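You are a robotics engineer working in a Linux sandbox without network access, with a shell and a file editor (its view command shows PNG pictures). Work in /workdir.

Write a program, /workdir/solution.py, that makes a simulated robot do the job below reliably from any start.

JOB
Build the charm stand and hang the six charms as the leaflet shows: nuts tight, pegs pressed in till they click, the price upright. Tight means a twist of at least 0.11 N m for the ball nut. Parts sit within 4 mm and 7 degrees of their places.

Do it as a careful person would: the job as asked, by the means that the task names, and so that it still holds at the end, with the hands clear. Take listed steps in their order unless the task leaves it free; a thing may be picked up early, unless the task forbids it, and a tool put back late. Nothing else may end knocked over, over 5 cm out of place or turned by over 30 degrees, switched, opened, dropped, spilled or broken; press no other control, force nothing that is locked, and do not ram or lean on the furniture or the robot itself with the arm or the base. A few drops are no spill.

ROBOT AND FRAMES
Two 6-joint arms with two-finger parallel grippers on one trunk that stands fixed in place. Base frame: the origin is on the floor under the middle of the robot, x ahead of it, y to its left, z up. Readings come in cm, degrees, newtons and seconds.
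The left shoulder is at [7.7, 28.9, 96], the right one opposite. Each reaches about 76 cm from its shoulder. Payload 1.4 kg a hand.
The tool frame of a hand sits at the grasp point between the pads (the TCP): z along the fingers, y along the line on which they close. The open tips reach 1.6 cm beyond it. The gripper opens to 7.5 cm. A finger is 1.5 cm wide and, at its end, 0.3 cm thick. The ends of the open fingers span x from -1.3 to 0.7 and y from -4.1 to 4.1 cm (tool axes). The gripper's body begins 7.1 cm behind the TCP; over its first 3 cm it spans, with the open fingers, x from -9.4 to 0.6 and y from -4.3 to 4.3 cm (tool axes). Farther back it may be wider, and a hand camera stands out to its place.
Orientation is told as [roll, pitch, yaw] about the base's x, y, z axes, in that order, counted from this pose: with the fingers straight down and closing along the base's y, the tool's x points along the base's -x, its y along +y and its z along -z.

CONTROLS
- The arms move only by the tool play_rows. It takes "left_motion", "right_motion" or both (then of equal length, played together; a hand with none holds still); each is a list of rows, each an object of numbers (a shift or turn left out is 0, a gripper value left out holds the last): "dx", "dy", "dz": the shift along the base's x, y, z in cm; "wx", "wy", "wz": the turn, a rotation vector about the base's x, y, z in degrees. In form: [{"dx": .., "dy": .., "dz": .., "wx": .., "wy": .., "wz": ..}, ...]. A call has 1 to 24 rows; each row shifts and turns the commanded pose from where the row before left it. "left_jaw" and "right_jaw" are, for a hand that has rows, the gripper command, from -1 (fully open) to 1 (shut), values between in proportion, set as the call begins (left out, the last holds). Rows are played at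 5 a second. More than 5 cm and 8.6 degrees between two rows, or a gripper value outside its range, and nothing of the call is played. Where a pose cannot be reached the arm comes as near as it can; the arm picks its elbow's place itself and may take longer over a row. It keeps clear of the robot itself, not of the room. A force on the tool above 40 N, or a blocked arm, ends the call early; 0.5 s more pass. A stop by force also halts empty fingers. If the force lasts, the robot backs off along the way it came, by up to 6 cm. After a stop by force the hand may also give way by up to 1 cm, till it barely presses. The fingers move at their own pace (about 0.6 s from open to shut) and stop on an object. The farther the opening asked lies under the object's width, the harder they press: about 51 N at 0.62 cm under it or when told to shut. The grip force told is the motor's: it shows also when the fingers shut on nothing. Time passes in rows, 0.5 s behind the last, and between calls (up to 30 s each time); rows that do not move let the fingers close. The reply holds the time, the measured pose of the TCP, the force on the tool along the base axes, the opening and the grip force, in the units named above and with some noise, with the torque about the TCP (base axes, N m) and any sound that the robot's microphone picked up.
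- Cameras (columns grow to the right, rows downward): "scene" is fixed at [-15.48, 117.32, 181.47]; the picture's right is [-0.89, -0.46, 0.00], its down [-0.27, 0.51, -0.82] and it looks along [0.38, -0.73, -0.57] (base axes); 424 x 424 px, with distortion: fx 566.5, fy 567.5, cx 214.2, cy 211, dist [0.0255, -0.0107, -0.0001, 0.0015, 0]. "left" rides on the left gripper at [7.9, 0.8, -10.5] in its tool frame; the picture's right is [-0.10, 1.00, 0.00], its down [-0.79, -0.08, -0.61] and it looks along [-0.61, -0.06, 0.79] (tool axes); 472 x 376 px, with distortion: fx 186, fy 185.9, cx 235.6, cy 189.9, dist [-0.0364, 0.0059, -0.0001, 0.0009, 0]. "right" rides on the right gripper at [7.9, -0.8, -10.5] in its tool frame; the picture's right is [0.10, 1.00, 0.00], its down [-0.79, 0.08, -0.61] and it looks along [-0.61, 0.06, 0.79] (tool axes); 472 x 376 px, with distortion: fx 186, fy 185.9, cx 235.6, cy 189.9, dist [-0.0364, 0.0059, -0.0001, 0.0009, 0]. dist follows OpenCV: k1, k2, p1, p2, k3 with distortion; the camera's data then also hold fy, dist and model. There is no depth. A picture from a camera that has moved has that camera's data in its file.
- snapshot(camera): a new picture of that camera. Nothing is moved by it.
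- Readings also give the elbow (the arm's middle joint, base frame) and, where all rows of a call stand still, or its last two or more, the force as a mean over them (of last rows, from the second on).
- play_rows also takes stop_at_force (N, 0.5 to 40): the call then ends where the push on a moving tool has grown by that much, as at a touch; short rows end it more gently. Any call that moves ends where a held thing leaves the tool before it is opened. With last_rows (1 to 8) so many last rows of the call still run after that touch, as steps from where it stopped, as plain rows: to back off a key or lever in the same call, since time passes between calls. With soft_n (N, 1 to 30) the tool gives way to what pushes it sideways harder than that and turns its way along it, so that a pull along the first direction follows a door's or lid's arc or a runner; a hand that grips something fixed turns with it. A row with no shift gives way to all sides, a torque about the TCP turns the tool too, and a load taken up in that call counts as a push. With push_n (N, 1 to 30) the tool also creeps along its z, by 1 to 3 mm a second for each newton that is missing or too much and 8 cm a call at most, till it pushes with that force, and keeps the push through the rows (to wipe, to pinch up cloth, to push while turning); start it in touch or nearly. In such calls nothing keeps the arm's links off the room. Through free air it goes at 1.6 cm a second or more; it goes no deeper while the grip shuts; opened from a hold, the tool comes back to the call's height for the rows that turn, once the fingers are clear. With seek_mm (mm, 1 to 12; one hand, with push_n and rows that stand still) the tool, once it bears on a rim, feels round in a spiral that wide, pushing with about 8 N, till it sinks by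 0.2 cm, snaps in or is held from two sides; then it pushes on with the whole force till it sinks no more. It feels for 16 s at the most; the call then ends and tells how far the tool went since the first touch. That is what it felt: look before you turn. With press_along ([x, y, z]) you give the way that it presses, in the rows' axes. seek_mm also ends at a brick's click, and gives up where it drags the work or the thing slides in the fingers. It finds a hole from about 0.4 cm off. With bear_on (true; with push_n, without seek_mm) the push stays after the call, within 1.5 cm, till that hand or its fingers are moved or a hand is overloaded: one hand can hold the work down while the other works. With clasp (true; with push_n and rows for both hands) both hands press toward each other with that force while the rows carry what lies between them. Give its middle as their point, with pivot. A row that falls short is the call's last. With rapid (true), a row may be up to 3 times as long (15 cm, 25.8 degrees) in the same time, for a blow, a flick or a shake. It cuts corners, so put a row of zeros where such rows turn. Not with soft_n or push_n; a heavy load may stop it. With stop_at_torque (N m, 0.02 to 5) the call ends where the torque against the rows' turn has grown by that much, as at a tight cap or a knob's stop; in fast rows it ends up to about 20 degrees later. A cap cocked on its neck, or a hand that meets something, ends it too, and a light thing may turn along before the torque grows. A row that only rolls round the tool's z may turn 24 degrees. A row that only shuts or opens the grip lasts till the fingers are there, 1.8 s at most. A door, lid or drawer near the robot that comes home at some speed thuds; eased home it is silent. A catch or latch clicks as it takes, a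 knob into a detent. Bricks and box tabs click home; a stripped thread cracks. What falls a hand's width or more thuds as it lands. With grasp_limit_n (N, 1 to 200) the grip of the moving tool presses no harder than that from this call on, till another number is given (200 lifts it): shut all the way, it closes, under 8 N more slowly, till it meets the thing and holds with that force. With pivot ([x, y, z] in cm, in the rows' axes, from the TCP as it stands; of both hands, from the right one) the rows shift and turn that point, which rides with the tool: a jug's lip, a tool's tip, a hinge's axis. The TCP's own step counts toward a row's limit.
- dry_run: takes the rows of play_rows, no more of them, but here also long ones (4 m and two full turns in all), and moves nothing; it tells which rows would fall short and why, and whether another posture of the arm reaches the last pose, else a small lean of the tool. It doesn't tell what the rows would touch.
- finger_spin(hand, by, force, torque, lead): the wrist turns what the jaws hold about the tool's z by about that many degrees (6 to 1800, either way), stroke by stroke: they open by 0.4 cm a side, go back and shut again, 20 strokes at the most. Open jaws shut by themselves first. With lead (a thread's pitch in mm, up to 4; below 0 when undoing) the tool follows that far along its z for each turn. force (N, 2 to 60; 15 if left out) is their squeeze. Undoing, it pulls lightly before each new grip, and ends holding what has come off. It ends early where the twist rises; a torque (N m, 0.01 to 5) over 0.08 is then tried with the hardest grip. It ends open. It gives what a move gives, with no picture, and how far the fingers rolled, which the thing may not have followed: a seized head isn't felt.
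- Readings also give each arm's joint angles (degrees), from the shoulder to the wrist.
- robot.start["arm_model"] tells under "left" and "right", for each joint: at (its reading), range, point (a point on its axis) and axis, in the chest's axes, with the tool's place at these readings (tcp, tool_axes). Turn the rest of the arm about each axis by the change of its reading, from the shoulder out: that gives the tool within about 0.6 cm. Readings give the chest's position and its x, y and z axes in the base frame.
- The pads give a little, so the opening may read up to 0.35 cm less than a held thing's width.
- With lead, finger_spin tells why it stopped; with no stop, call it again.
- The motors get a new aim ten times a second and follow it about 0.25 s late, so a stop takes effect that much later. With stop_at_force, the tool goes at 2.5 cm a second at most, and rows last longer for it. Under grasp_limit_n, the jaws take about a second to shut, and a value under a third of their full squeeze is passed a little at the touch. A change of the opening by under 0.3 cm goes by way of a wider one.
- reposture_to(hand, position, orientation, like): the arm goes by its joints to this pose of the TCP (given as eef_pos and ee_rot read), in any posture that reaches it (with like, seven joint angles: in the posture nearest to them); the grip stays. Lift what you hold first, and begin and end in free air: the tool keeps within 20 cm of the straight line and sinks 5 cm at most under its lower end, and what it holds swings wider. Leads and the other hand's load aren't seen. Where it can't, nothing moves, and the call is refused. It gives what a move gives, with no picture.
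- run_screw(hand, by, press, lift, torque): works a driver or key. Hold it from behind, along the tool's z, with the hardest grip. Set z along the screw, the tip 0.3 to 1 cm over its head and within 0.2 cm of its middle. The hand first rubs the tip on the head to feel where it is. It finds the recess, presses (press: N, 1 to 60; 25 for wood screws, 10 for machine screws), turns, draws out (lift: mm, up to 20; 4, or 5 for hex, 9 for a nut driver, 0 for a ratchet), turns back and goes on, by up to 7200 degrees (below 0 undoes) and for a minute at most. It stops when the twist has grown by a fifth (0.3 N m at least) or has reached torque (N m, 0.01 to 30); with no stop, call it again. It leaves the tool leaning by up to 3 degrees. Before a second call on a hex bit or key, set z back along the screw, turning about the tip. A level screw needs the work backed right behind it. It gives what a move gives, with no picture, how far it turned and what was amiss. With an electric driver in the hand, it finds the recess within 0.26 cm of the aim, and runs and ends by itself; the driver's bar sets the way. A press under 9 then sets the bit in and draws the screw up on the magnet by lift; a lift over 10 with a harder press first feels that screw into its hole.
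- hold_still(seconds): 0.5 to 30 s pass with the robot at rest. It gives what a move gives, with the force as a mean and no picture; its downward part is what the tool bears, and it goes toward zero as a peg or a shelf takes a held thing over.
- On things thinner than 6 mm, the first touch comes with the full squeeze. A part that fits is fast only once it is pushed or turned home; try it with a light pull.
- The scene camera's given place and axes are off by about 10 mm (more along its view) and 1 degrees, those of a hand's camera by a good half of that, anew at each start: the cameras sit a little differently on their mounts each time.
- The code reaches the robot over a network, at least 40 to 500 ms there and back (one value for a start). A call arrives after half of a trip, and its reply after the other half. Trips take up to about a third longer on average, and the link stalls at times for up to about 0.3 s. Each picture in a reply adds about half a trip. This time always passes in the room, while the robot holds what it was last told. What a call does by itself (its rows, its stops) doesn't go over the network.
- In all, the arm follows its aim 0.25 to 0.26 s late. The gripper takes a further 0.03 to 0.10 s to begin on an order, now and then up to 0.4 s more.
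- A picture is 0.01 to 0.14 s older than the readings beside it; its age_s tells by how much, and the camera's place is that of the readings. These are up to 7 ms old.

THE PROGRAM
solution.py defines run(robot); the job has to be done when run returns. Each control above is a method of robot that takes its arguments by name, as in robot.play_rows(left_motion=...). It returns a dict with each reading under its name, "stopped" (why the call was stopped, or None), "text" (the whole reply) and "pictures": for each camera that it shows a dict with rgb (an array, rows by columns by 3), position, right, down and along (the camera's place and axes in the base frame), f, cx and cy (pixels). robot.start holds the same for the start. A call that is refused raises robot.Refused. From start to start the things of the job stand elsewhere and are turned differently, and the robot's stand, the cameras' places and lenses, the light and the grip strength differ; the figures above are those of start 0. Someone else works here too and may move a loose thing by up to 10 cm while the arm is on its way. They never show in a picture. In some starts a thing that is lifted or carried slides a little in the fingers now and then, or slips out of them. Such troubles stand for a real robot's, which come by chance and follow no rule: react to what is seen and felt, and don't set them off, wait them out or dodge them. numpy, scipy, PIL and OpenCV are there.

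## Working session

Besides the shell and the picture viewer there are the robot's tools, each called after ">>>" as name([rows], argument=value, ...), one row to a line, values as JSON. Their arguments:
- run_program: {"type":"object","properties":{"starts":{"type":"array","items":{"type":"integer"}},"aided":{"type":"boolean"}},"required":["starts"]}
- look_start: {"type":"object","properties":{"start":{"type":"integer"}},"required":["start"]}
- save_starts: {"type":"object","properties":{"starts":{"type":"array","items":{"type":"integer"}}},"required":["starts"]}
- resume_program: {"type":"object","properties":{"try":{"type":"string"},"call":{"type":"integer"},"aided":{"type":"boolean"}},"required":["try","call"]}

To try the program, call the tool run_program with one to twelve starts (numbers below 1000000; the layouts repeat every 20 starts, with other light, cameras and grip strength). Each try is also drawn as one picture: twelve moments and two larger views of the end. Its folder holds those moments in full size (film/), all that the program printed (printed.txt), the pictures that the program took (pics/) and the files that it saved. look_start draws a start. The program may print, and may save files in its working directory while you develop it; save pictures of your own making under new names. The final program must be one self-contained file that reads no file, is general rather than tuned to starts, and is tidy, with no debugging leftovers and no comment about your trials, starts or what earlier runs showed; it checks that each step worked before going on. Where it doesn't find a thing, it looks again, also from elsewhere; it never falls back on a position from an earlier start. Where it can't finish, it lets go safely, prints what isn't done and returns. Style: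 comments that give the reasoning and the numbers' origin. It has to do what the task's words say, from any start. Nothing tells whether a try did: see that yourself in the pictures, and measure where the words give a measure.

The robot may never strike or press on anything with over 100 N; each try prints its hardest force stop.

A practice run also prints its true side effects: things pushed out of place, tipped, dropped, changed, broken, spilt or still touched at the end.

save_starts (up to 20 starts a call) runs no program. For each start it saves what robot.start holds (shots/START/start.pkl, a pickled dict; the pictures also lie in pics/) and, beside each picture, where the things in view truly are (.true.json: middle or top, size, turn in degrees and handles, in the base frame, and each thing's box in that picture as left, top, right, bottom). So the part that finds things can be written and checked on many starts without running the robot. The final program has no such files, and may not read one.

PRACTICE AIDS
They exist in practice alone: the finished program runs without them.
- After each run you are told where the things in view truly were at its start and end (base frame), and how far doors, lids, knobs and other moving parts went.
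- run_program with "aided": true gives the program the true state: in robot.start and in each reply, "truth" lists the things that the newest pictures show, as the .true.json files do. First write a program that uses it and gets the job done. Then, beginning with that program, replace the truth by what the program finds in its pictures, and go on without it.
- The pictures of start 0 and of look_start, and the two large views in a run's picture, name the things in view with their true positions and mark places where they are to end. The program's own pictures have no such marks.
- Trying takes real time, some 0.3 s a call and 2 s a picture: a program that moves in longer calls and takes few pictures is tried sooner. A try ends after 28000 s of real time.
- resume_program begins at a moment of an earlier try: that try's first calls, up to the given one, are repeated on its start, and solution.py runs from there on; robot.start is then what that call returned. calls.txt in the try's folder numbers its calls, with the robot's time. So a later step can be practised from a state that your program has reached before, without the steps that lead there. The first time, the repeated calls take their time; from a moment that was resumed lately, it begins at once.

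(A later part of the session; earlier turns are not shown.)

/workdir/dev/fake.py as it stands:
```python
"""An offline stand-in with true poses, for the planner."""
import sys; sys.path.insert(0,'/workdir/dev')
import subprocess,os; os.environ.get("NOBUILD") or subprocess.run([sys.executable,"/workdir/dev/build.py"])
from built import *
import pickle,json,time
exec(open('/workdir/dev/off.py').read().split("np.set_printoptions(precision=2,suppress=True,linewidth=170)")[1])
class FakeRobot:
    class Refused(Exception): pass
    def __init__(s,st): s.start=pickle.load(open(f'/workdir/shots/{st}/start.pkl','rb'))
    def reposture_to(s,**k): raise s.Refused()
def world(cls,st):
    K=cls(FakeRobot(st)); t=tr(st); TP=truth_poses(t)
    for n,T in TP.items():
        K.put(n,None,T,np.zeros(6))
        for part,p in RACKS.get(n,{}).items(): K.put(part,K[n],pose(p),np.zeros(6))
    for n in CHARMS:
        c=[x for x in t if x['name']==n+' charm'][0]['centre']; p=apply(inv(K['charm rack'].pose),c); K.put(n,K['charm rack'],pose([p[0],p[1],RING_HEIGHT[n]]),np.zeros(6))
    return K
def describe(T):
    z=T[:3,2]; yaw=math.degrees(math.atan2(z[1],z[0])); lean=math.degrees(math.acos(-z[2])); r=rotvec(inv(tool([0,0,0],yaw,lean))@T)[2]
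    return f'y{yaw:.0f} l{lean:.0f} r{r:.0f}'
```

```bash
cd /workdir; cat dev/sim.py dev/simall.sh dev/top.py; cat /tmp/s1.txt | cut -c1-200 | head -60
```

```text
"""Offline run of the whole flow with perfect sight and contact-free motion: sim.py STARTS"""
from fake import *
import built,traceback
class Ideal:
    class Refused(Exception): pass
    def __init__(s,st):
        s.start=pickle.load(open(f'/workdir/shots/{st}/start.pkl','rb')); s.K=None; s.clock=0; s.calls=0; s.last=s.start; s.want={}; s.bad=set(); s.least=9
        s.q={h:posture(h,tool_reading(s.start,h)) for h in HANDS}; s.cmd={h:s.q[h].copy() for h in HANDS}; s.w=dict.fromkeys(HANDS,7.5); s.strokes=0
    def reply(s,stopped=None):
        r={'stopped':stopped,'text':'','clock':s.clock}; s.calls+=1; L.calls=s.calls; L.clock=s.clock
        for h in HANDS:
            T=chain(h,s.q[h])[0]; r[h+'_eef_pos']=T[:3,3]; r[h+'_ee_rot']=Rotation.from_matrix(T[:3,:3]@DOWN).as_euler('xyz',degrees=True); r[h+'_gripper_width']=s.w[h]
        return r
    def reposture_to(s,hand,**k): s.cmd[hand]=s.q[hand].copy(); s.clock+=1; return s.reply()
    def play_rows(s,**k):
        K=s.K; hands=[h for h in HANDS if h+'_motion' in k]; n=len(k[hands[0]+'_motion']); s.clock+=n*.2+.7
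        for h in hands:
            if h+'_jaw' in k: s.w[h]=3.75*(1-k[h+'_jaw']) or s.want.get(h,2.6)
            O=K.obstacles([h]) if n>4 else None; load=[(t.shape,inv(K.tools[h].pose)@t.pose) for t in K.load(h)]
            for row in k[h+'_motion']:
                T=chain(h,s.cmd[h])[0]; d=np.array([row.get(x,0) for x in ('dx','dy','dz','wx','wy','wz')])
                s.cmd[h]=posture(h,pose(T[:3,3]+d[:3],rot(d[3:])@T[:3,:3])); t=trailing(h,s.q[h]); c=s.cmd[h]-K.bearing(h,s.q[h]); s.q[h]=np.clip(s.q[h],c-t,c+t)
                if O and d.any() and s.tag=='travel':
                    B=K.arm(h,s.q[h],s.w[h]); r=O.room(B+[(sh,B[2][1]@T) for sh,T in load],2); s.least=min(s.least,r)
        if 'stop_at_torque' in k:
            s.strokes+=1
            if s.strokes%4 in (3,0): return s.reply('torque grew')
        return s.reply()
class Sim(Job):
    def look(s,hand,*a,**k):
        s.robot.clock+=1.5; s.robot.looks=getattr(s.robot,'looks',0)+1
        for t in s.things.values(): t.tally=np.array([[20,20],[20,20]])
        s.cov*=0.5
    def push(s,forces,*a,**k): s.sounds+='snap'*(max(norm(f) for f,_ in forces.values())>6)
    def route(s,*a): s.asked=a; return super().route(*a)
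    def travel(s,*a,**k):
        s.robot.tag='travel'
        try: return super().travel(*a,**k)
        finally: s.robot.tag=''
    def clasp(s,name,hand,grip): s.robot.want[hand]=grip.width-.1; super().clasp(name,hand,grip); s.robot.want.pop(hand)
    def grab(s,name,hold,force): s.robot.want[hold.hand]=hold.grip.width-.1; super().grab(name,hold,force); s.robot.want.pop(hold.hand)
    def feel(s,name): pass
    def wiggle(s,hand): s.robot.clock+=3.3
    def catch_thread(s,name,seat,error): return np.array([True]),s.offsets(name,seat)
    def tighten(s,name): s[name].local=s.homes[name]; s.robot.strokes=0; super().tighten(name)
    def hand_over(s,*a): s.notes.append('HAND'); super().hand_over(*a)
    def set_down(s,*a): s.notes.append('RELAY'); super().set_down(*a)
    def pick(s,name,hold): s.notes.append(f'{hold.hand[0]}{hold.cost:.1f}'+(' ASKEW %.0f'%rotvec(hold.turn)[2] if name=='header' and abs(rotvec(hold.turn)[2])>1 else '')); super().pick(name,hold)
    def let_go(s,name,seat,*a,**k):
        if name in CHARMS and abs(heading(seat.local))>1: s.notes.append('ASKEW %.0f'%heading(seat.local))
        super().let_go(name,seat,*a,**k)
    def next_hole(s):
        r=super().next_hole(); s.notes.append(f'hole {2.5-r[0].local[1,3]/4.6+1:.0f} {r[1]} tilt {r[3]} plan {s.pressing(r[1],r[0],r[2],grips_of(s.starts(r[1])))[0] if not s.holder(r[1]) else 0:.1f}'); return r
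    def draw_near(s,n,h,f,*r):
        a=s[n].pose; super().draw_near(n,h,f,*r); b=s[n].pose
        if gap(a,b)[0]>.1: s.notes.append(f'{n} {a[:2,3].round()} {heading(a):.0f} ({f(a):.1f}) -> {b[:2,3].round()} {heading(b):.0f} ({f(b):.1f})')
def make(st):
    R=Ideal(st); R.tag=''; K=Sim(R); R.K=K; W=world(Job,st)
    for n,t in W.things.items(): K.put(n,t.parent and K[t.parent.name],t.local,np.zeros(6))
    K.cov*=0.01; K.pictures={h:Picture(R.start['pictures'][h],h) for h in HANDS}; K.take_stock(); K.notes=[]
    return K
if __name__=='__main__':
  L.quiet=not os.environ.get('V')
  for st in map(int,sys.argv[1:]):
    K=make(st); R=K.robot; t0=time.time(); out=[]
    if st==5 and not hasattr(K,'turn_round'): K['plinth'].local=K['plinth'].local@pose(R=rot([0,0,180]))
    for what,step,*args in K.steps():
        what=what or 'DRAW'
        K.notes=[]; R.least=9
        for i in range(2):
            try: step(*args); break
            except Failed as e:
                K.notes.append('FAILED '+str(e)+' @'+'>'.join(f.name for f in traceback.extract_tb(e.__traceback__)[1:]))
                write(K,getattr(K,'asked',None),f'/tmp/sim_{st}_{what.replace(" ","_")}_{i}.pkl')
                K.recover()
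        else:
            if any(K.load(h) for h in HANDS) and what[:3]=='peg': break
            for h in HANDS:
                for t in K.load(h): K.forget(t.name); K.jaws(h,7.5)
            if isinstance(args[-1],Seat):
                n=args[0] if isinstance(args[0],str) else 'header' if what=='header' else next(p for p in list(K.things)+list(K.lost) if p[:4]=='peg ' and p!='peg rack' and p not in K.homes); seat=args[-1]
                K.put(n,K[seat.base],seat.local,np.zeros(6)); K.homes[n]=seat.local
        if R.least<0.15: K.notes.append(f'ROOM {R.least:.2f}')
        if K.notes: out.append(what.replace('stand within reach','DRAW')+': '+' '.join(K.notes))
        if what==os.environ.get('LAST'): break
    print(f'== {st} calls {R.calls} looks {R.looks} clock {R.clock:.0f} cpu {time.time()-t0:.0f}:',' | '.join(out),flush=True)
#!/bin/bash
# simall.sh starts...
cd /workdir/dev; python3 build.py; a=(); b=(); i=0; for s in "$@"; do if ((i++%2)); then a+=($s); else b+=($s); fi; done
NOBUILD=1 python3 sim.py "${a[@]}" > /tmp/s1.txt 2>&1 & NOBUILD=1 python3 sim.py "${b[@]}" > /tmp/s2.txt 2>&1; wait; python3 brief.py /tmp/s1.txt /tmp/s2.txt 
"""top views: top.py STARTS -> v/a.png"""
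from sim import *
def top(K,label,sc=4.2):
    im=np.full((int(72*sc),int(112*sc),3),255,np.uint8); P=lambda p:np.int32(np.c_[(46-p[:,1])*sc,(86-p[:,0])*sc])
    for y in range(-60,50,10): cv2.line(im,*map(tuple,P(np.array([[14,y],[86,y]])).tolist()),(225,225,225) if y else (170,170,170))
    for x in range(20,90,10): cv2.line(im,*map(tuple,P(np.array([[x,-66],[x,46]])).tolist()),(225,225,225) if x!=50 else (170,170,170))
    for shape,T in [(t.shape,t.pose) for t in K.things.values()]+K.fixed[4:]:
        cv2.polylines(im,[cv2.convexHull(P(apply(T,shape.corners)))],True,(0,0,200) if shape is K['plinth'].shape else (60,60,60))
    for t in tr(K.st):
        if not any(k in t['name'] for k in ('charm','post','rail','nut','plinth','price','header')): p=P(np.array([t['centre']]))[0]; cv2.circle(im,tuple(p.tolist()),3,(200,0,0),-1); cv2.putText(im,t['name'][:12],tuple((p+4).tolist()),0,.35,(200,0,0))
    cv2.putText(im,label,(4,18),0,.7,(0,0,0),2); return im
if __name__=='__main__':
    L.quiet=True; ims=[]
    for st in map(int,sys.argv[1:]): K=make(st); K.st=st; ims.append(top(K,str(st)))
    sheet(ims,3,'/workdir/v/a.png')
== 16 calls 417 looks 249 clock 1276 cpu 114: left post: l0.2 | right post: l1.6 | rail: r1.5 HAND | left nut on: l1.1 | right nut on: l5.4 RELAY r1.1 ROOM 0.14 | price: l0.7 | peg 1: hole 6 peg 5 til
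== 12 calls 418 looks 254 clock 1267 cpu 127: left post: l0.2 | DRAW: plinth [62. -0.] -3 (2.6) -> [60. -2.] 3 (-1.9) | right post: l0.5 HAND | rail: l1.3 HAND | left nut on: l1.1 | right nut on: r1.6
== 18 calls 429 looks 251 clock 1272 cpu 121: left post: l0.2 | DRAW: plinth [ 65. -11.] 0 (4.9) -> [64. -7.] -3 (0.9) | right post: l0.5 HAND | rail: r1.2 HAND | left nut on: l1.1 | right nut on: r1.
== 19 calls 421 looks 251 clock 1297 cpu 106: left post: l0.2 | DRAW: plinth [61.  1.] -2 (3.0) -> [59. -1.] 7 (-3.1) | right post: l1.0 HAND | rail: l1.2 HAND | left nut on: l1.1 | right nut on: r1.1
== 10 calls 419 looks 256 clock 1254 cpu 147: left post: l0.2 | DRAW: plinth [ 60. -16.] -9 (3.6) -> [ 58. -15.] -15 (0.5) | right post: r0.6 | rail: r1.3 HAND | left nut on: r2.8 | left nut tight: FA
== 0 calls 256 looks 154 clock 830 cpu 51: left post: l0.2 | DRAW: plinth [65. -7.] 1 (2.2) -> [59. -5.] -2 (-3.2) | right post: l0.5 HAND | rail: l1.2 HAND | left nut on: l1.1 | right nut on: r1.5 | 
== 1 calls 397 looks 239 clock 1223 cpu 78: left post: l0.2 | right post: r1.2 | rail: r1.2 HAND | left nut on: l1.1 | right nut on: r1.1 | price: l1.2 | peg 1: hole 6 peg 4 tilt 0.8 plan 3.3 l2.7 | p
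== 2 calls 431 looks 251 clock 1314 cpu 67: left post: l0.2 | right post: l1.0 HAND | rail: r1.2 HAND | left nut on: l1.1 | right nut on: r1.1 | DRAW: kit rack [50. 24.] -0 (0.2) -> [48. 23.] 6 (-3.0)
== 3 calls 419 looks 255 clock 1270 cpu 59: left post: l0.2 | DRAW: plinth [63.  1.] 9 (1.3) -> [61.  1.] 15 (-3.2) | right post: l1.0 HAND | rail: r1.2 HAND | left nut on: l1.1 | right nut on: r1.1 |
== 6 calls 408 looks 248 clock 1270 cpu 93: left post: l0.2 | right post: l1.0 HAND | rail: r1.3 HAND FAILED no free way @bridge>fetch>hand_over>hand_over>reach_in>travel>travel>route>route HAND | lef
== 7 calls 402 looks 251 clock 1250 cpu 65: left post: l0.2 | DRAW: plinth [59. -3.] -9 (0.7) -> [58. -4.] -3 (-3.1) | right post: l1.7 | rail: r1.2 HAND | left nut on: l1.1 | right nut on: r1.1 | pri
== 8 calls 408 looks 247 clock 1255 cpu 71: left post: l0.2 | DRAW: plinth [57. -1.] -11 (1.0) -> [55. -2.] -5 (-2.7) | right post: l0.6 | rail: r1.2 HAND | left nut on: l1.1 | right nut on: r1.1 | pr
== 13 calls 417 looks 243 clock 1274 cpu 86: left post: l0.2 | right post: l0.6 HAND | rail: r1.2 HAND | left nut on: l1.1 | right nut on: r1.0 | price: l0.9 | peg 1: hole 6 peg 3 tilt 0.8 plan 3.5 l2
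== 14 calls 381 looks 229 clock 1141 cpu 135: left post: l0.2 | right post: r4.4 | rail: l1.2 HAND | left nut on: l1.2 FAILED no free way @start_nut>fetch>pick>pick>reach_in>travel>travel>park>route>r
== 17 calls 418 looks 239 clock 1221 cpu 59: left post: l0.2 | right post: l1.0 HAND | rail: r1.2 HAND | left nut on: r1.1 | right nut on: r1.1 | price: l0.7 | peg 1: hole 6 peg 0 tilt 0.8 plan 3.1 l2
== 5 calls 409 looks 247 clock 1240 cpu 74: left post: l0.2 | DRAW: plinth [ 57. -11.] 8 (0.8) -> [55. -9.] 2 (-3.1) | right post: r0.9 | rail: r1.2 HAND | left nut on: l1.1 | right nut on: r1.1 | pri
== 15 calls 220 looks 133 clock 716 cpu 41: left post: l0.6 | DRAW: plinth [ 66. -15.] 4 (9.4) -> [ 64. -15.] -2 (6.3) | right post: r1.8 | rail: r1.6 HAND | left nut on: l0.6 HAND | right nut on: r1.
== 4 calls 299 looks 226 clock 950 cpu 130: left post: r0.5 | DRAW: plinth [ 44. -39.] -52 (6.6) -> [ 43. -36.] -64 (0.6) | right post: r0.7 | rail: r1.7 FAILED no free way @bridge>hover>bring>travel>
```

```bash
cd /workdir; wc -l src/*.py; cat src/50_arms.py src/55_routes.py
```

```text
   160 src/10_geometry.py
   142 src/20_shapes.py
   143 src/30_parts.py
   539 src/40_vision.py
    86 src/45_finding.py
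   242 src/50_arms.py
   174 src/55_routes.py
   198 src/60_grips.py
   177 src/65_looking.py
   214 src/70_handling.py
   325 src/75_fitting.py
   103 src/80_nuts.py
   118 src/85_pegs.py
   205 src/90_job.py
  2826 total
# ---------------------------------------------------------------- moving the arms
# The joints are springs with friction. So all rows are worked out as joint angles: each
# joint is told to go past its aim by as much as it will trail, and a force is asked for by
# winding up each joint by its share.

STIFFNESS = np.array([80.0, 80, 80, 10, 10, 10])  # N m per radian, from the sag under known loads
JERK = np.array([0.07, 0.15, 0.22, 0.3, 0.25, 0.18])  # the scatter of where they stop, as they stick and slip
# A motor runs ahead of its joint by a share of its windup. The first joint, which carries no
# weight, also gives at first and stays behind within its gears' play. (By the same calibration.)
FLEX = np.array([0.04, 0.06, 0.035, 0.05, 0.06, 0.08])
GIVE, PLAY = np.array([0.2, 0, 0, 0, 0, 0]), np.array([0.09, 0, 0, 0, 0, 0])
OPEN = 7.5


class Failed(Exception):
    """A step can't go on as it was planned."""


class NoWay(Failed):
    """A move wasn't begun."""


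def trailing(hand, q):
    """How far the joints stay behind their command; friction grows with the weight that they carry."""
    elbow, wrist, cross = np.linalg.norm((chain(hand, q)[1][2:5] - arm_base(hand))[:, :2], axis=1) - 2
    return np.array([0.5, 0.38 + 0.012 * elbow + 0.021 * wrist, 1.0, 0.65 + 0.054 * abs(cross - wrist), 0.7, 0.65])


def windup(links, force, at):
    """The joint angles that make the tool press with a force (N) at a point."""
    _, points, axes = links
    return np.degrees(np.cross(axes, at - points) @ force / 100 / STIFFNESS)


def surest_step(J, error, q):
    """The joints' step that undoes the error best, given that each joint that moves at all adds its scatter."""
    best = np.inf, None
    jerk = JERK / [1, 1, max(math.sin(math.radians(q[2] - BEND)), 0.3), 1, 1, 1]  # a nearly straight elbow is erratic
    for moving in itertools.product((0, 1), repeat=6):
        A = J * moving
        step = np.linalg.solve(A.T @ A + 1e-3 * np.eye(6), -A.T @ error)
        best = min(best, (norm(error + A @ step) ** 2 + norm(A * jerk) ** 2, step), key=lambda pair: pair[0])
    return best[1]


def tool_reading(reply, hand):
    R = Rotation.from_euler("xyz", reply[hand + "_ee_rot"], degrees=True).as_matrix()
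    return pose(reply[hand + "_eef_pos"], R @ DOWN)


def camera_reading(picture):
    axes = np.column_stack([picture["right"], picture["down"], picture["along"]])
    return pose(picture["position"], Rotation.from_matrix(axes).as_matrix())


class Arms(Kit):
    """The robot, with the estimate kept up to date by every reply."""

    def __init__(self, robot):
        start = robot.start
        self.mounts = {hand: inv(tool_reading(start, hand)) @ camera_reading(start["pictures"][hand]) for hand in HANDS}
        super().__init__(self.mounts)
        self.robot = robot
        self.motors, self.q, self.width, self.command = {}, {}, {}, {}
        self.opening = dict.fromkeys(HANDS, OPEN)
        self.lag = {hand: np.zeros((2, 6)) for hand in HANDS}  # what trailing() misses, going down and going up
        self.sounds = ""
        self.pictures = {}
        self.take(start)
        for hand in HANDS:
            self.resync(hand)

    def note(self, hand, T):
        self.motors[hand] = posture(hand, T)
        wound = self.command.setdefault(hand, self.motors[hand]) - self.motors[hand]
        gears = self.motors[hand] - FLEX * np.clip(wound, -15, 15) - GIVE * np.clip(wound, -0.8, 0.8)
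        self.q[hand] = np.clip(self.q.get(hand, gears), gears - PLAY, gears + PLAY)
        self.read(hand, self.q[hand], self.width[hand])

    def take(self, reply):
        for hand in HANDS:
            self.width[hand] = reply[hand + "_gripper_width"]
            self.note(hand, tool_reading(reply, hand))
        self.sounds += "".join(line for line in reply["text"].splitlines() if line.startswith("heard"))

    def resync(self, hand):
        """Rows are steps from a command that isn't told, so this sets it to where the arm is."""
        self.command[hand] = self.motors[hand]
        T = chain(hand, self.motors[hand])[0]
        angles = Rotation.from_matrix(T[:3, :3] @ DOWN).as_euler("xyz", degrees=True)
        try:
            self.take(self.robot.reposture_to(hand=hand, position=T[:3, 3].tolist(), orientation=angles.tolist()))
        except self.robot.Refused:
            pass

    def play(self, commands, still=2, openings=None, insist=False, **options):
        """Plays a list of commanded postures for each hand, one to a row, and then rows that stand still.

        Returns whether stop_at_torque ended it."""
        rows = {hand: [] for hand in commands}
        for hand, path in commands.items():
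            for q in path:
                A, B = chain(hand, self.command[hand])[0], chain(hand, q)[0]
                step = np.concatenate([B[:3, 3] - A[:3, 3], rotvec(B[:3, :3] @ A[:3, :3].T)])
                parts = int(max(norm(step[:3]) / 4.9, norm(step[3:]) / 8.5)) + 1  # the most that a row may take
                rows[hand] += [dict(zip(("dx", "dy", "dz", "wx", "wy", "wz"), (step / parts).tolist()))] * parts
                self.command[hand] = q
        count = max(map(len, rows.values())) + still
        for hand in rows:
            rows[hand] += [{"dx": 0.0}] * (count - len(rows[hand]))
        for hand, opening in (openings or {}).items():
            self.opening[hand] = opening
            options[hand + "_jaw"] = float(np.clip(1 - 2 * opening / OPEN, -1, 1))
        for first in range(0, count, 24):
            reply = self.robot.play_rows(**{hand + "_motion": rows[hand][first:first + 24] for hand in rows}, **options)
            self.take(reply)
            stopped = reply["stopped"] or ""
            short = max(map(float, re.findall(r"short by ([0-9.]+) cm", reply["text"])), default=None)
            if stopped or short is not None:
                for hand in rows:
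                    self.resync(hand)
                if "torque grew" in stopped:
                    return True
                # Friction at full stretch, or a push that was asked for, also counts as a block.
                harmless = not stopped or "blocked" in stopped or insist and "its limit" in stopped
                if not (harmless and (insist or count < 5) or not stopped and short < 1 and first + 24 >= count):
                    raise Failed(stopped or "the arm falls short")
        return False

    def jaws(self, hand, opening, **options):
        self.play({hand: []}, 2, {hand: min(opening, OPEN)}, **options)

    def ease(self, *hands):
        """Takes the windup out of the joints, so that nothing jumps when the fingers let go."""
        self.play({hand: [self.q[hand] + self.lag[hand].mean(0)] for hand in hands}, 0)

    def push(self, forces, postures=None, rows=4, still=2):
        """Presses with each hand's (force, point), from the postures or else from where the arms stand."""
        commands = {}
        for hand, (force, at) in forces.items():
            q = (postures or self.q)[hand]
            extra = windup(self.joints[hand].links(q), force, at)
            extra += np.clip(extra, -1, 1) * trailing(hand, q) + self.lag[hand].mean(0)
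            commands[hand] = [self.command[hand] + (q + extra - self.command[hand]) * (i + 1) / rows for i in range(rows)]
        self.play(commands, still, insist=True)

    def aim_at(self, hand, T):
        """The readings at which the tool is truly at T, or at each of many poses."""
        return self.joints[hand].readings(T @ inv(self.tools[hand].local))

    def bearing(self, hand, q):
        """The windup that carries the hand's load."""
        total = np.zeros(6)
        for thing in self.things.values():
            if thing.under(self.tools[hand]):
                links = self.joints[hand].links(q)
                middle = apply(links[0] @ inv(self.tools[hand].pose) @ thing.pose, thing.shape.solids[0][1])
                total += windup(links, WEIGHT.get(kind_of(thing.name), 0) * Z, middle)
        return total

    def lead(self, hand, way, pace):
        """Commands that take the arm through the postures of way, at up to pace cm a row."""
        way = np.array([self.q[hand], *way])
        lengths = []
        for a, b in zip(way, way[1:]):
            moves = np.array([jacobian(hand, q) @ (b - a) for q in (a, (a + b) / 2, b)])
            lengths.append(max(np.linalg.norm(moves[:, :3], axis=1).max(), np.linalg.norm(moves[:, 3:], axis=1).max() / 1.6))
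        along = np.concatenate([[0], np.cumsum(lengths)])
        # The rows grow and shrink by 1 cm at a time, or the soft wrist would swing.
        for n in itertools.count(1):
            strides = np.minimum(np.minimum(np.arange(n), np.arange(n)[::-1]) + min(pace, 1.4) / 2, pace)
            if strides.sum() >= along[-1] - 0.3:
                break
        stops = np.cumsum(strides) * along[-1] / strides.sum()
        path = np.column_stack([np.interp(stops, along, column) for column in way.T])
        commands, turn, side = [], way[0].copy(), np.zeros(6)
        for q in path:
            moving = np.abs(q - turn) > 0.12
            side[moving], turn[moving] = np.sign(q - turn)[moving], q[moving]
            lag = np.select([side < 0, side > 0], self.lag[hand], self.lag[hand].mean(0))
            commands.append(q + side * trailing(hand, q) + lag + self.bearing(hand, q))
        return commands, side

    def learn(self, hand, aim, side, rate):
        """Takes note of what the joints missed their aim by. Near full stretch that says nothing."""
        if self.q[hand][2] > JOINT_MIN[2] + 15:
            miss = np.clip(aim - self.q[hand], -0.6, 0.6) * np.array([side < 0, side > 0])
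            self.lag[hand] = np.clip(self.lag[hand] + rate * miss, -0.45, 0.45)

    def glide(self, ways, pace=3.8, free=True, still=2, **options):
        """Moves each hand along its list of postures. In free air, what it then misses by is learnt."""
        before = dict(self.q)
        leads = {hand: self.lead(hand, way, pace) for hand, way in ways.items()}
        self.play({hand: commands for hand, (commands, _) in leads.items()}, still, **options)
        for hand, (_, side) in leads.items():
            trace(self, hand, ways[hand][-1], len(leads[hand][0]))  #D
            if free and still:
                self.learn(hand, ways[hand][-1], side * (np.abs(self.q[hand] - before[hand]) > 1), 0.12)

    def inch(self, hand, step, brace=0.0):
        """Turns some joints by a little. The others rest midway in their friction, or that share of it to one side."""
        q, side = self.q[hand], np.sign(step)
        lag = np.select([side < 0, side > 0], self.lag[hand], self.lag[hand].mean(0))
        edge = q + lag + self.bearing(hand, q) + np.where(side, side, brace) * trailing(hand, q)
        self.play({hand: [edge + side * np.maximum(side * (self.command[hand] - edge), 0) + step]}, 1)
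        trace(self, hand, q + step, 0)  #D
        if not np.any(brace):
            self.learn(hand, q + step, side, 0.3)

    def straight(self, hand, poses, within=1.0):
        """Postures along the straight lines through the poses, or within that of them at the end of the arm's reach."""
        way, A, q = [], self.tools[hand].pose, self.q[hand]
        for B in poses:
            distance, angle = gap(A, B)
            n = max(1, math.ceil(distance / 2), math.ceil(angle / 6))
            for T in [between(A, B, (i + 1) / n) for i in range(n)]:
                way.append(np.clip(self.aim_at(hand, T), np.minimum(JOINT_MIN - 1, q), np.maximum(JOINT_MAX + 1, q)))
                if gap(self.joints[hand].links(way[-1])[0], T)[0] > within:
                    raise NoWay("out of reach")
            A = B
        return way

    def move(self, hand, *poses, pace=1.2, within=1.0, **options):
        self.glide({hand: self.straight(hand, poses, within)}, pace, **options)

    def withdraw(self, hand, shift, pace=1.2):
        """Shifts a hand as nearly by that much as it can."""
        self.move(hand, shifted(self.tools[hand].pose, shift), pace=pace, within=np.inf, insist=True)

    def wiggle(self, hand):
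        """Swings the arm slowly to either side, by enough to rub a part that bears on a rim some 3 mm along it."""
        slack = trailing(hand, self.q[hand])[0]
        swings = [*np.multiply((0.5, 0.75, 1, 1, -0.3, -0.55, -0.8, -1, -1), slack + 0.8), slack, slack, 0]
        self.play({hand: [self.command[hand] + swing * np.eye(6)[0] for swing in swings]}, 1, insist=True)

    def picture(self, hand):
        data = self.robot.snapshot(camera=hand)["pictures"][hand]
        # The camera's place is a newer and finer reading than the last reply's.
        self.note(hand, camera_reading(data) @ inv(self.mounts[hand]))
        pic = self.pictures[hand] = Picture(data, hand)
        self.balance(pic)
        return pic
# ---------------------------------------------------------------- keeping clear


PARKED = {"left": ((28, 35, 104), -25, 28), "right": ((28, -35, 104), 25, 28)}  # TCP, heading and lean
WALL = -51.0  # the nearest that the wall may be


class Obstacles:
    """Bodies, as (shape, pose) pairs, that stand still while others move among them."""

    def __init__(self, bodies):
        self.points = np.vstack([apply(T, shape.skin) for shape, T in bodies])
        planes = [solid[0] @ inv(T) for shape, T in bodies for solid in shape.solids]
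        self.firsts = np.cumsum([0] + [len(p) for p in planes[:-1]])
        self.planes = np.vstack(planes)

    def room(self, bodies, enough=1.0):
        """The least distance to other bodies, up to enough."""
        corners = np.vstack([apply(T, shape.corners) for shape, T in bodies])
        outside = self.planes[:, :3] @ corners.T + self.planes[:, 3:]
        least = min(enough, np.maximum.reduceat(outside, self.firsts).min())
        if least <= 0:
            return least
        points = self.points[((self.points > corners.min(0) - least) & (self.points < corners.max(0) + least)).all(1)]
        for shape, T in bodies if len(points) else ():
            local = apply(inv(T), points)
            for planes, middle, radius, _ in shape.solids:
                near = local[np.einsum("ij,ij->i", local - middle, local - middle) < (radius + least) ** 2]
                if len(near):
                    least = min(least, (planes[:, :3] @ near.T + planes[:, 3:]).max(0).min())
        return least


def bare_box(lo, hi):
    """A solid so large that only its faces matter."""
    return Shape().solid(cuboid(lo, hi), spacing=500)


class Routes(Arms):
    """Moves that keep clear of the things, of the room and of the other arm."""

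    def __init__(self, robot):
        super().__init__(robot)
        self.forearm = Shape().solid(cuboid((-3, -3.2, -3.5), (FORE, 3.2, 5)), spacing=2.5)
        self.wrist = Shape().solid(cuboid((-3.3, -3.3, -10), (9, 3.3, 3.3)), spacing=2.0)
        self.busy = set()  # the empty hands that have to stay where they are
        self.exits = {}    # for a hand that is close in among things, the shift that gets it out
        # The platform that the arms stand on and the mast on it, as dry_run tells them.
        self.fixed = [(bare_box((-40, -50, 0), (17, 50, 88)), np.eye(4)), (bare_box((-20, -8, 0), (-3, 8, 200)), np.eye(4))]
        self.furnish(np.eye(4), WALL)

    def furnish(self, room, wall):
        """Enters the table, and the wall at its right end, in the room's frame. A fingertip may brush the table."""
        self.fixed[2:] = [(bare_box((20, -150, 0), (150, 150, TABLE - 0.15)), room),
                          (bare_box((-50, -150, 0), (150, wall, 200)), room)]

    def gripper(self, hand, T, width):
        fingers = [(finger.shape, T @ pose(s * width / 2 * Y)) for s, finger in zip((1, -1), self.fingers[hand])]
        return [(self.tools[hand].shape, T)] + fingers

    def arm(self, hand, q, width):
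        """The bodies from the forearm to the fingers at the readings q."""
        T, points, axes = self.joints[hand].links(q)
        along, up = unit(points[3] - points[2]), unit(points[3] - points[4])
        return [(self.forearm, pose(points[2], np.column_stack([along, axes[2], np.cross(along, axes[2])]))),
                (self.wrist, pose(points[3], np.column_stack([np.cross(axes[2], up), axes[2], up]))),
                *self.gripper(hand, T @ self.tools[hand].local, width)]

    def load(self, hand):
        return [thing for thing in self.things.values() if thing.under(self.tools[hand])]

    def obstacles(self, hands, but=()):
        """Everything but these hands, what they carry and the things but."""
        moving = [self.tools[hand] for hand in hands] + list(but)
        bodies = [(thing.shape, thing.pose) for thing in self.things.values() if not any(map(thing.under, moving))]
        for hand in set(HANDS) - set(hands):
            bodies += self.arm(hand, self.q[hand], self.width[hand])
        return Obstacles(self.fixed + bodies)

    def route(self, hand, goal, width):
        """A free way to a posture. The arm strays from the start, so it should get clear of things quickly."""
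        for steepness, scatter in ((0.25, 0), (0.15, 20), (0.06, 30)):
            way = self.shortest(hand, goal, width, steepness, scatter)
            if way:
                log("  lenient route", steepness) if scatter else None  #D
                return way
        raise NoWay("no free way")

    def shortest(self, hand, goal, width, steepness, scatter):
        """The shortest way over places above and behind the two ends and scattered round them, or None."""
        obstacles = self.obstacles([hand])
        other = Obstacles(self.arm(OTHER[hand], self.q[OTHER[hand]], self.width[OTHER[hand]]))
        load = [(thing.shape, inv(self.tools[hand].pose) @ thing.pose) for thing in self.load(hand)]

        def room(q, enough):
            """The room to the things and to the other arm."""
            bodies = self.arm(hand, q, width)
            carried = [(shape, bodies[2][1] @ T) for shape, T in load]
            return np.array([obstacles.room(bodies + carried, enough), other.room(bodies, enough + 1.5)])

        def length(a, b):
            """About how far the fastest part of the hand goes."""
            move = jacobian(hand, (a + b) / 2) @ (b - a)
            return norm(move[:3]) + 0.25 * norm(move[3:]) + 0.1 * norm(b - a) + 1e-3

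        def free(a, b):
            # The arm strays by up to a cm on the way, and the robot holds back a row that comes
            # near its other arm. Next to the ends, less room than that calls for has to do.
            total, done = length(a, b), 0.0
            first, last = room(a, 2.0), room(b, 2.0)
            while done < total:
                needed = np.minimum(first + steepness * done, last + steepness * (total - done)) - 0.3
                spare = (room(a + (b - a) * done / total, 6.0) - np.clip(needed, np.minimum(first, last) / 2 - 0.05, [2.0, 3.2])).min()
                if spare < 0:
                    return False
                done += max(spare, 1.0)
            return True

        nodes = [self.q[hand], goal]
        if free(*nodes):
            return [goal]
        for q in nodes[:2] + [(nodes[0] + goal) / 2]:
            T = self.arm(hand, q, width)[2][1]
            home = unit((arm_base(hand) - T[:3, 3]) * [1, 1, 0])
            for shift in [back + up * Z for back in (0 * Z, -4 * T[:3, 2], -10 * T[:3, 2], 9 * home, 18 * home) for up in (0, 4, 9, 17)][1:]:
                nodes.append(self.aim_at(hand, shifted(T, shift)))
            nodes += [q + step for step in self.random.normal(size=(scatter, 6)) * [8, 8, 12, 15, 12, 20] - [0, 8, 0, 0, 0, 0]]
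        nodes += list(self.random.uniform([-10, -20, 70, 0, 60, -90], [40, 30, 120, 70, 120, 90], (12, 6)))
        least = np.min([[1.0, 2.0], room(nodes[0], 2.0), room(goal, 2.0)], 0)
        nodes = nodes[:2] + [q for q in nodes[2:] if leeway(q) > 0 and (room(q, 2.0) > least).all()]
        costs = np.zeros((len(nodes), len(nodes)))
        for i, j in itertools.combinations(range(len(nodes)), 2):
            costs[i, j] = costs[j, i] = length(nodes[i], nodes[j]) + 3
        checked = set()
        for _ in range(250):
            towards = dijkstra(costs, indices=1, return_predecessors=True)[1]
            if towards[0] < 0:
                break
            way = [0]
            while way[-1] != 1:
                way.append(towards[way[-1]])
            for i, j in zip(way, way[1:]):
                if (i, j) not in checked and not free(nodes[i], nodes[j]):
                    costs[i, j] = costs[j, i] = 0
                    break
                checked.add((i, j))
            else:
                return [nodes[i] for i in way[1:]]
        return None

    def park(self, hand):
        if gap(self.tools[hand].pose, tool(*PARKED[hand]))[0] > 4:
            self.glide({hand: self.route(hand, self.aim_at(hand, tool(*PARKED[hand])), self.width[hand])})

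    def travel(self, hand, T, opening=None):
        """Takes a hand to T through free air; an empty hand that is in the way makes room."""
        goal, other = self.aim_at(hand, T), OTHER[hand]
        if leeway(goal) < 0:
            raise NoWay("out of reach")
        if not self.load(other) and other not in self.busy:
            idle = Obstacles(self.arm(other, self.q[other], OPEN))
            if any(idle.room(self.arm(hand, goal + share * (self.q[hand] - goal), OPEN), 5) < 5 for share in np.arange(0, 0.9, 0.2)):
                self.park(other)
        # The fingers open on the way only if they have room for it from the start.
        opening = opening and min(opening, OPEN)
        early = opening and (opening < self.width[hand] or self.obstacles([hand]).room(self.arm(hand, self.q[hand], opening), 2) > 1.5)
        way = self.route(hand, goal, max(self.width[hand], opening if early else 0))
        self.exits.pop(hand, None)
        self.glide({hand: way}, openings={hand: opening} if early else None)
        if gap(self.tools[hand].pose, T)[0] > 1.5:
            self.resync(hand)
            self.glide({hand: [goal]}, 1.2)
        if opening and not early:
            self.jaws(hand, opening)
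```

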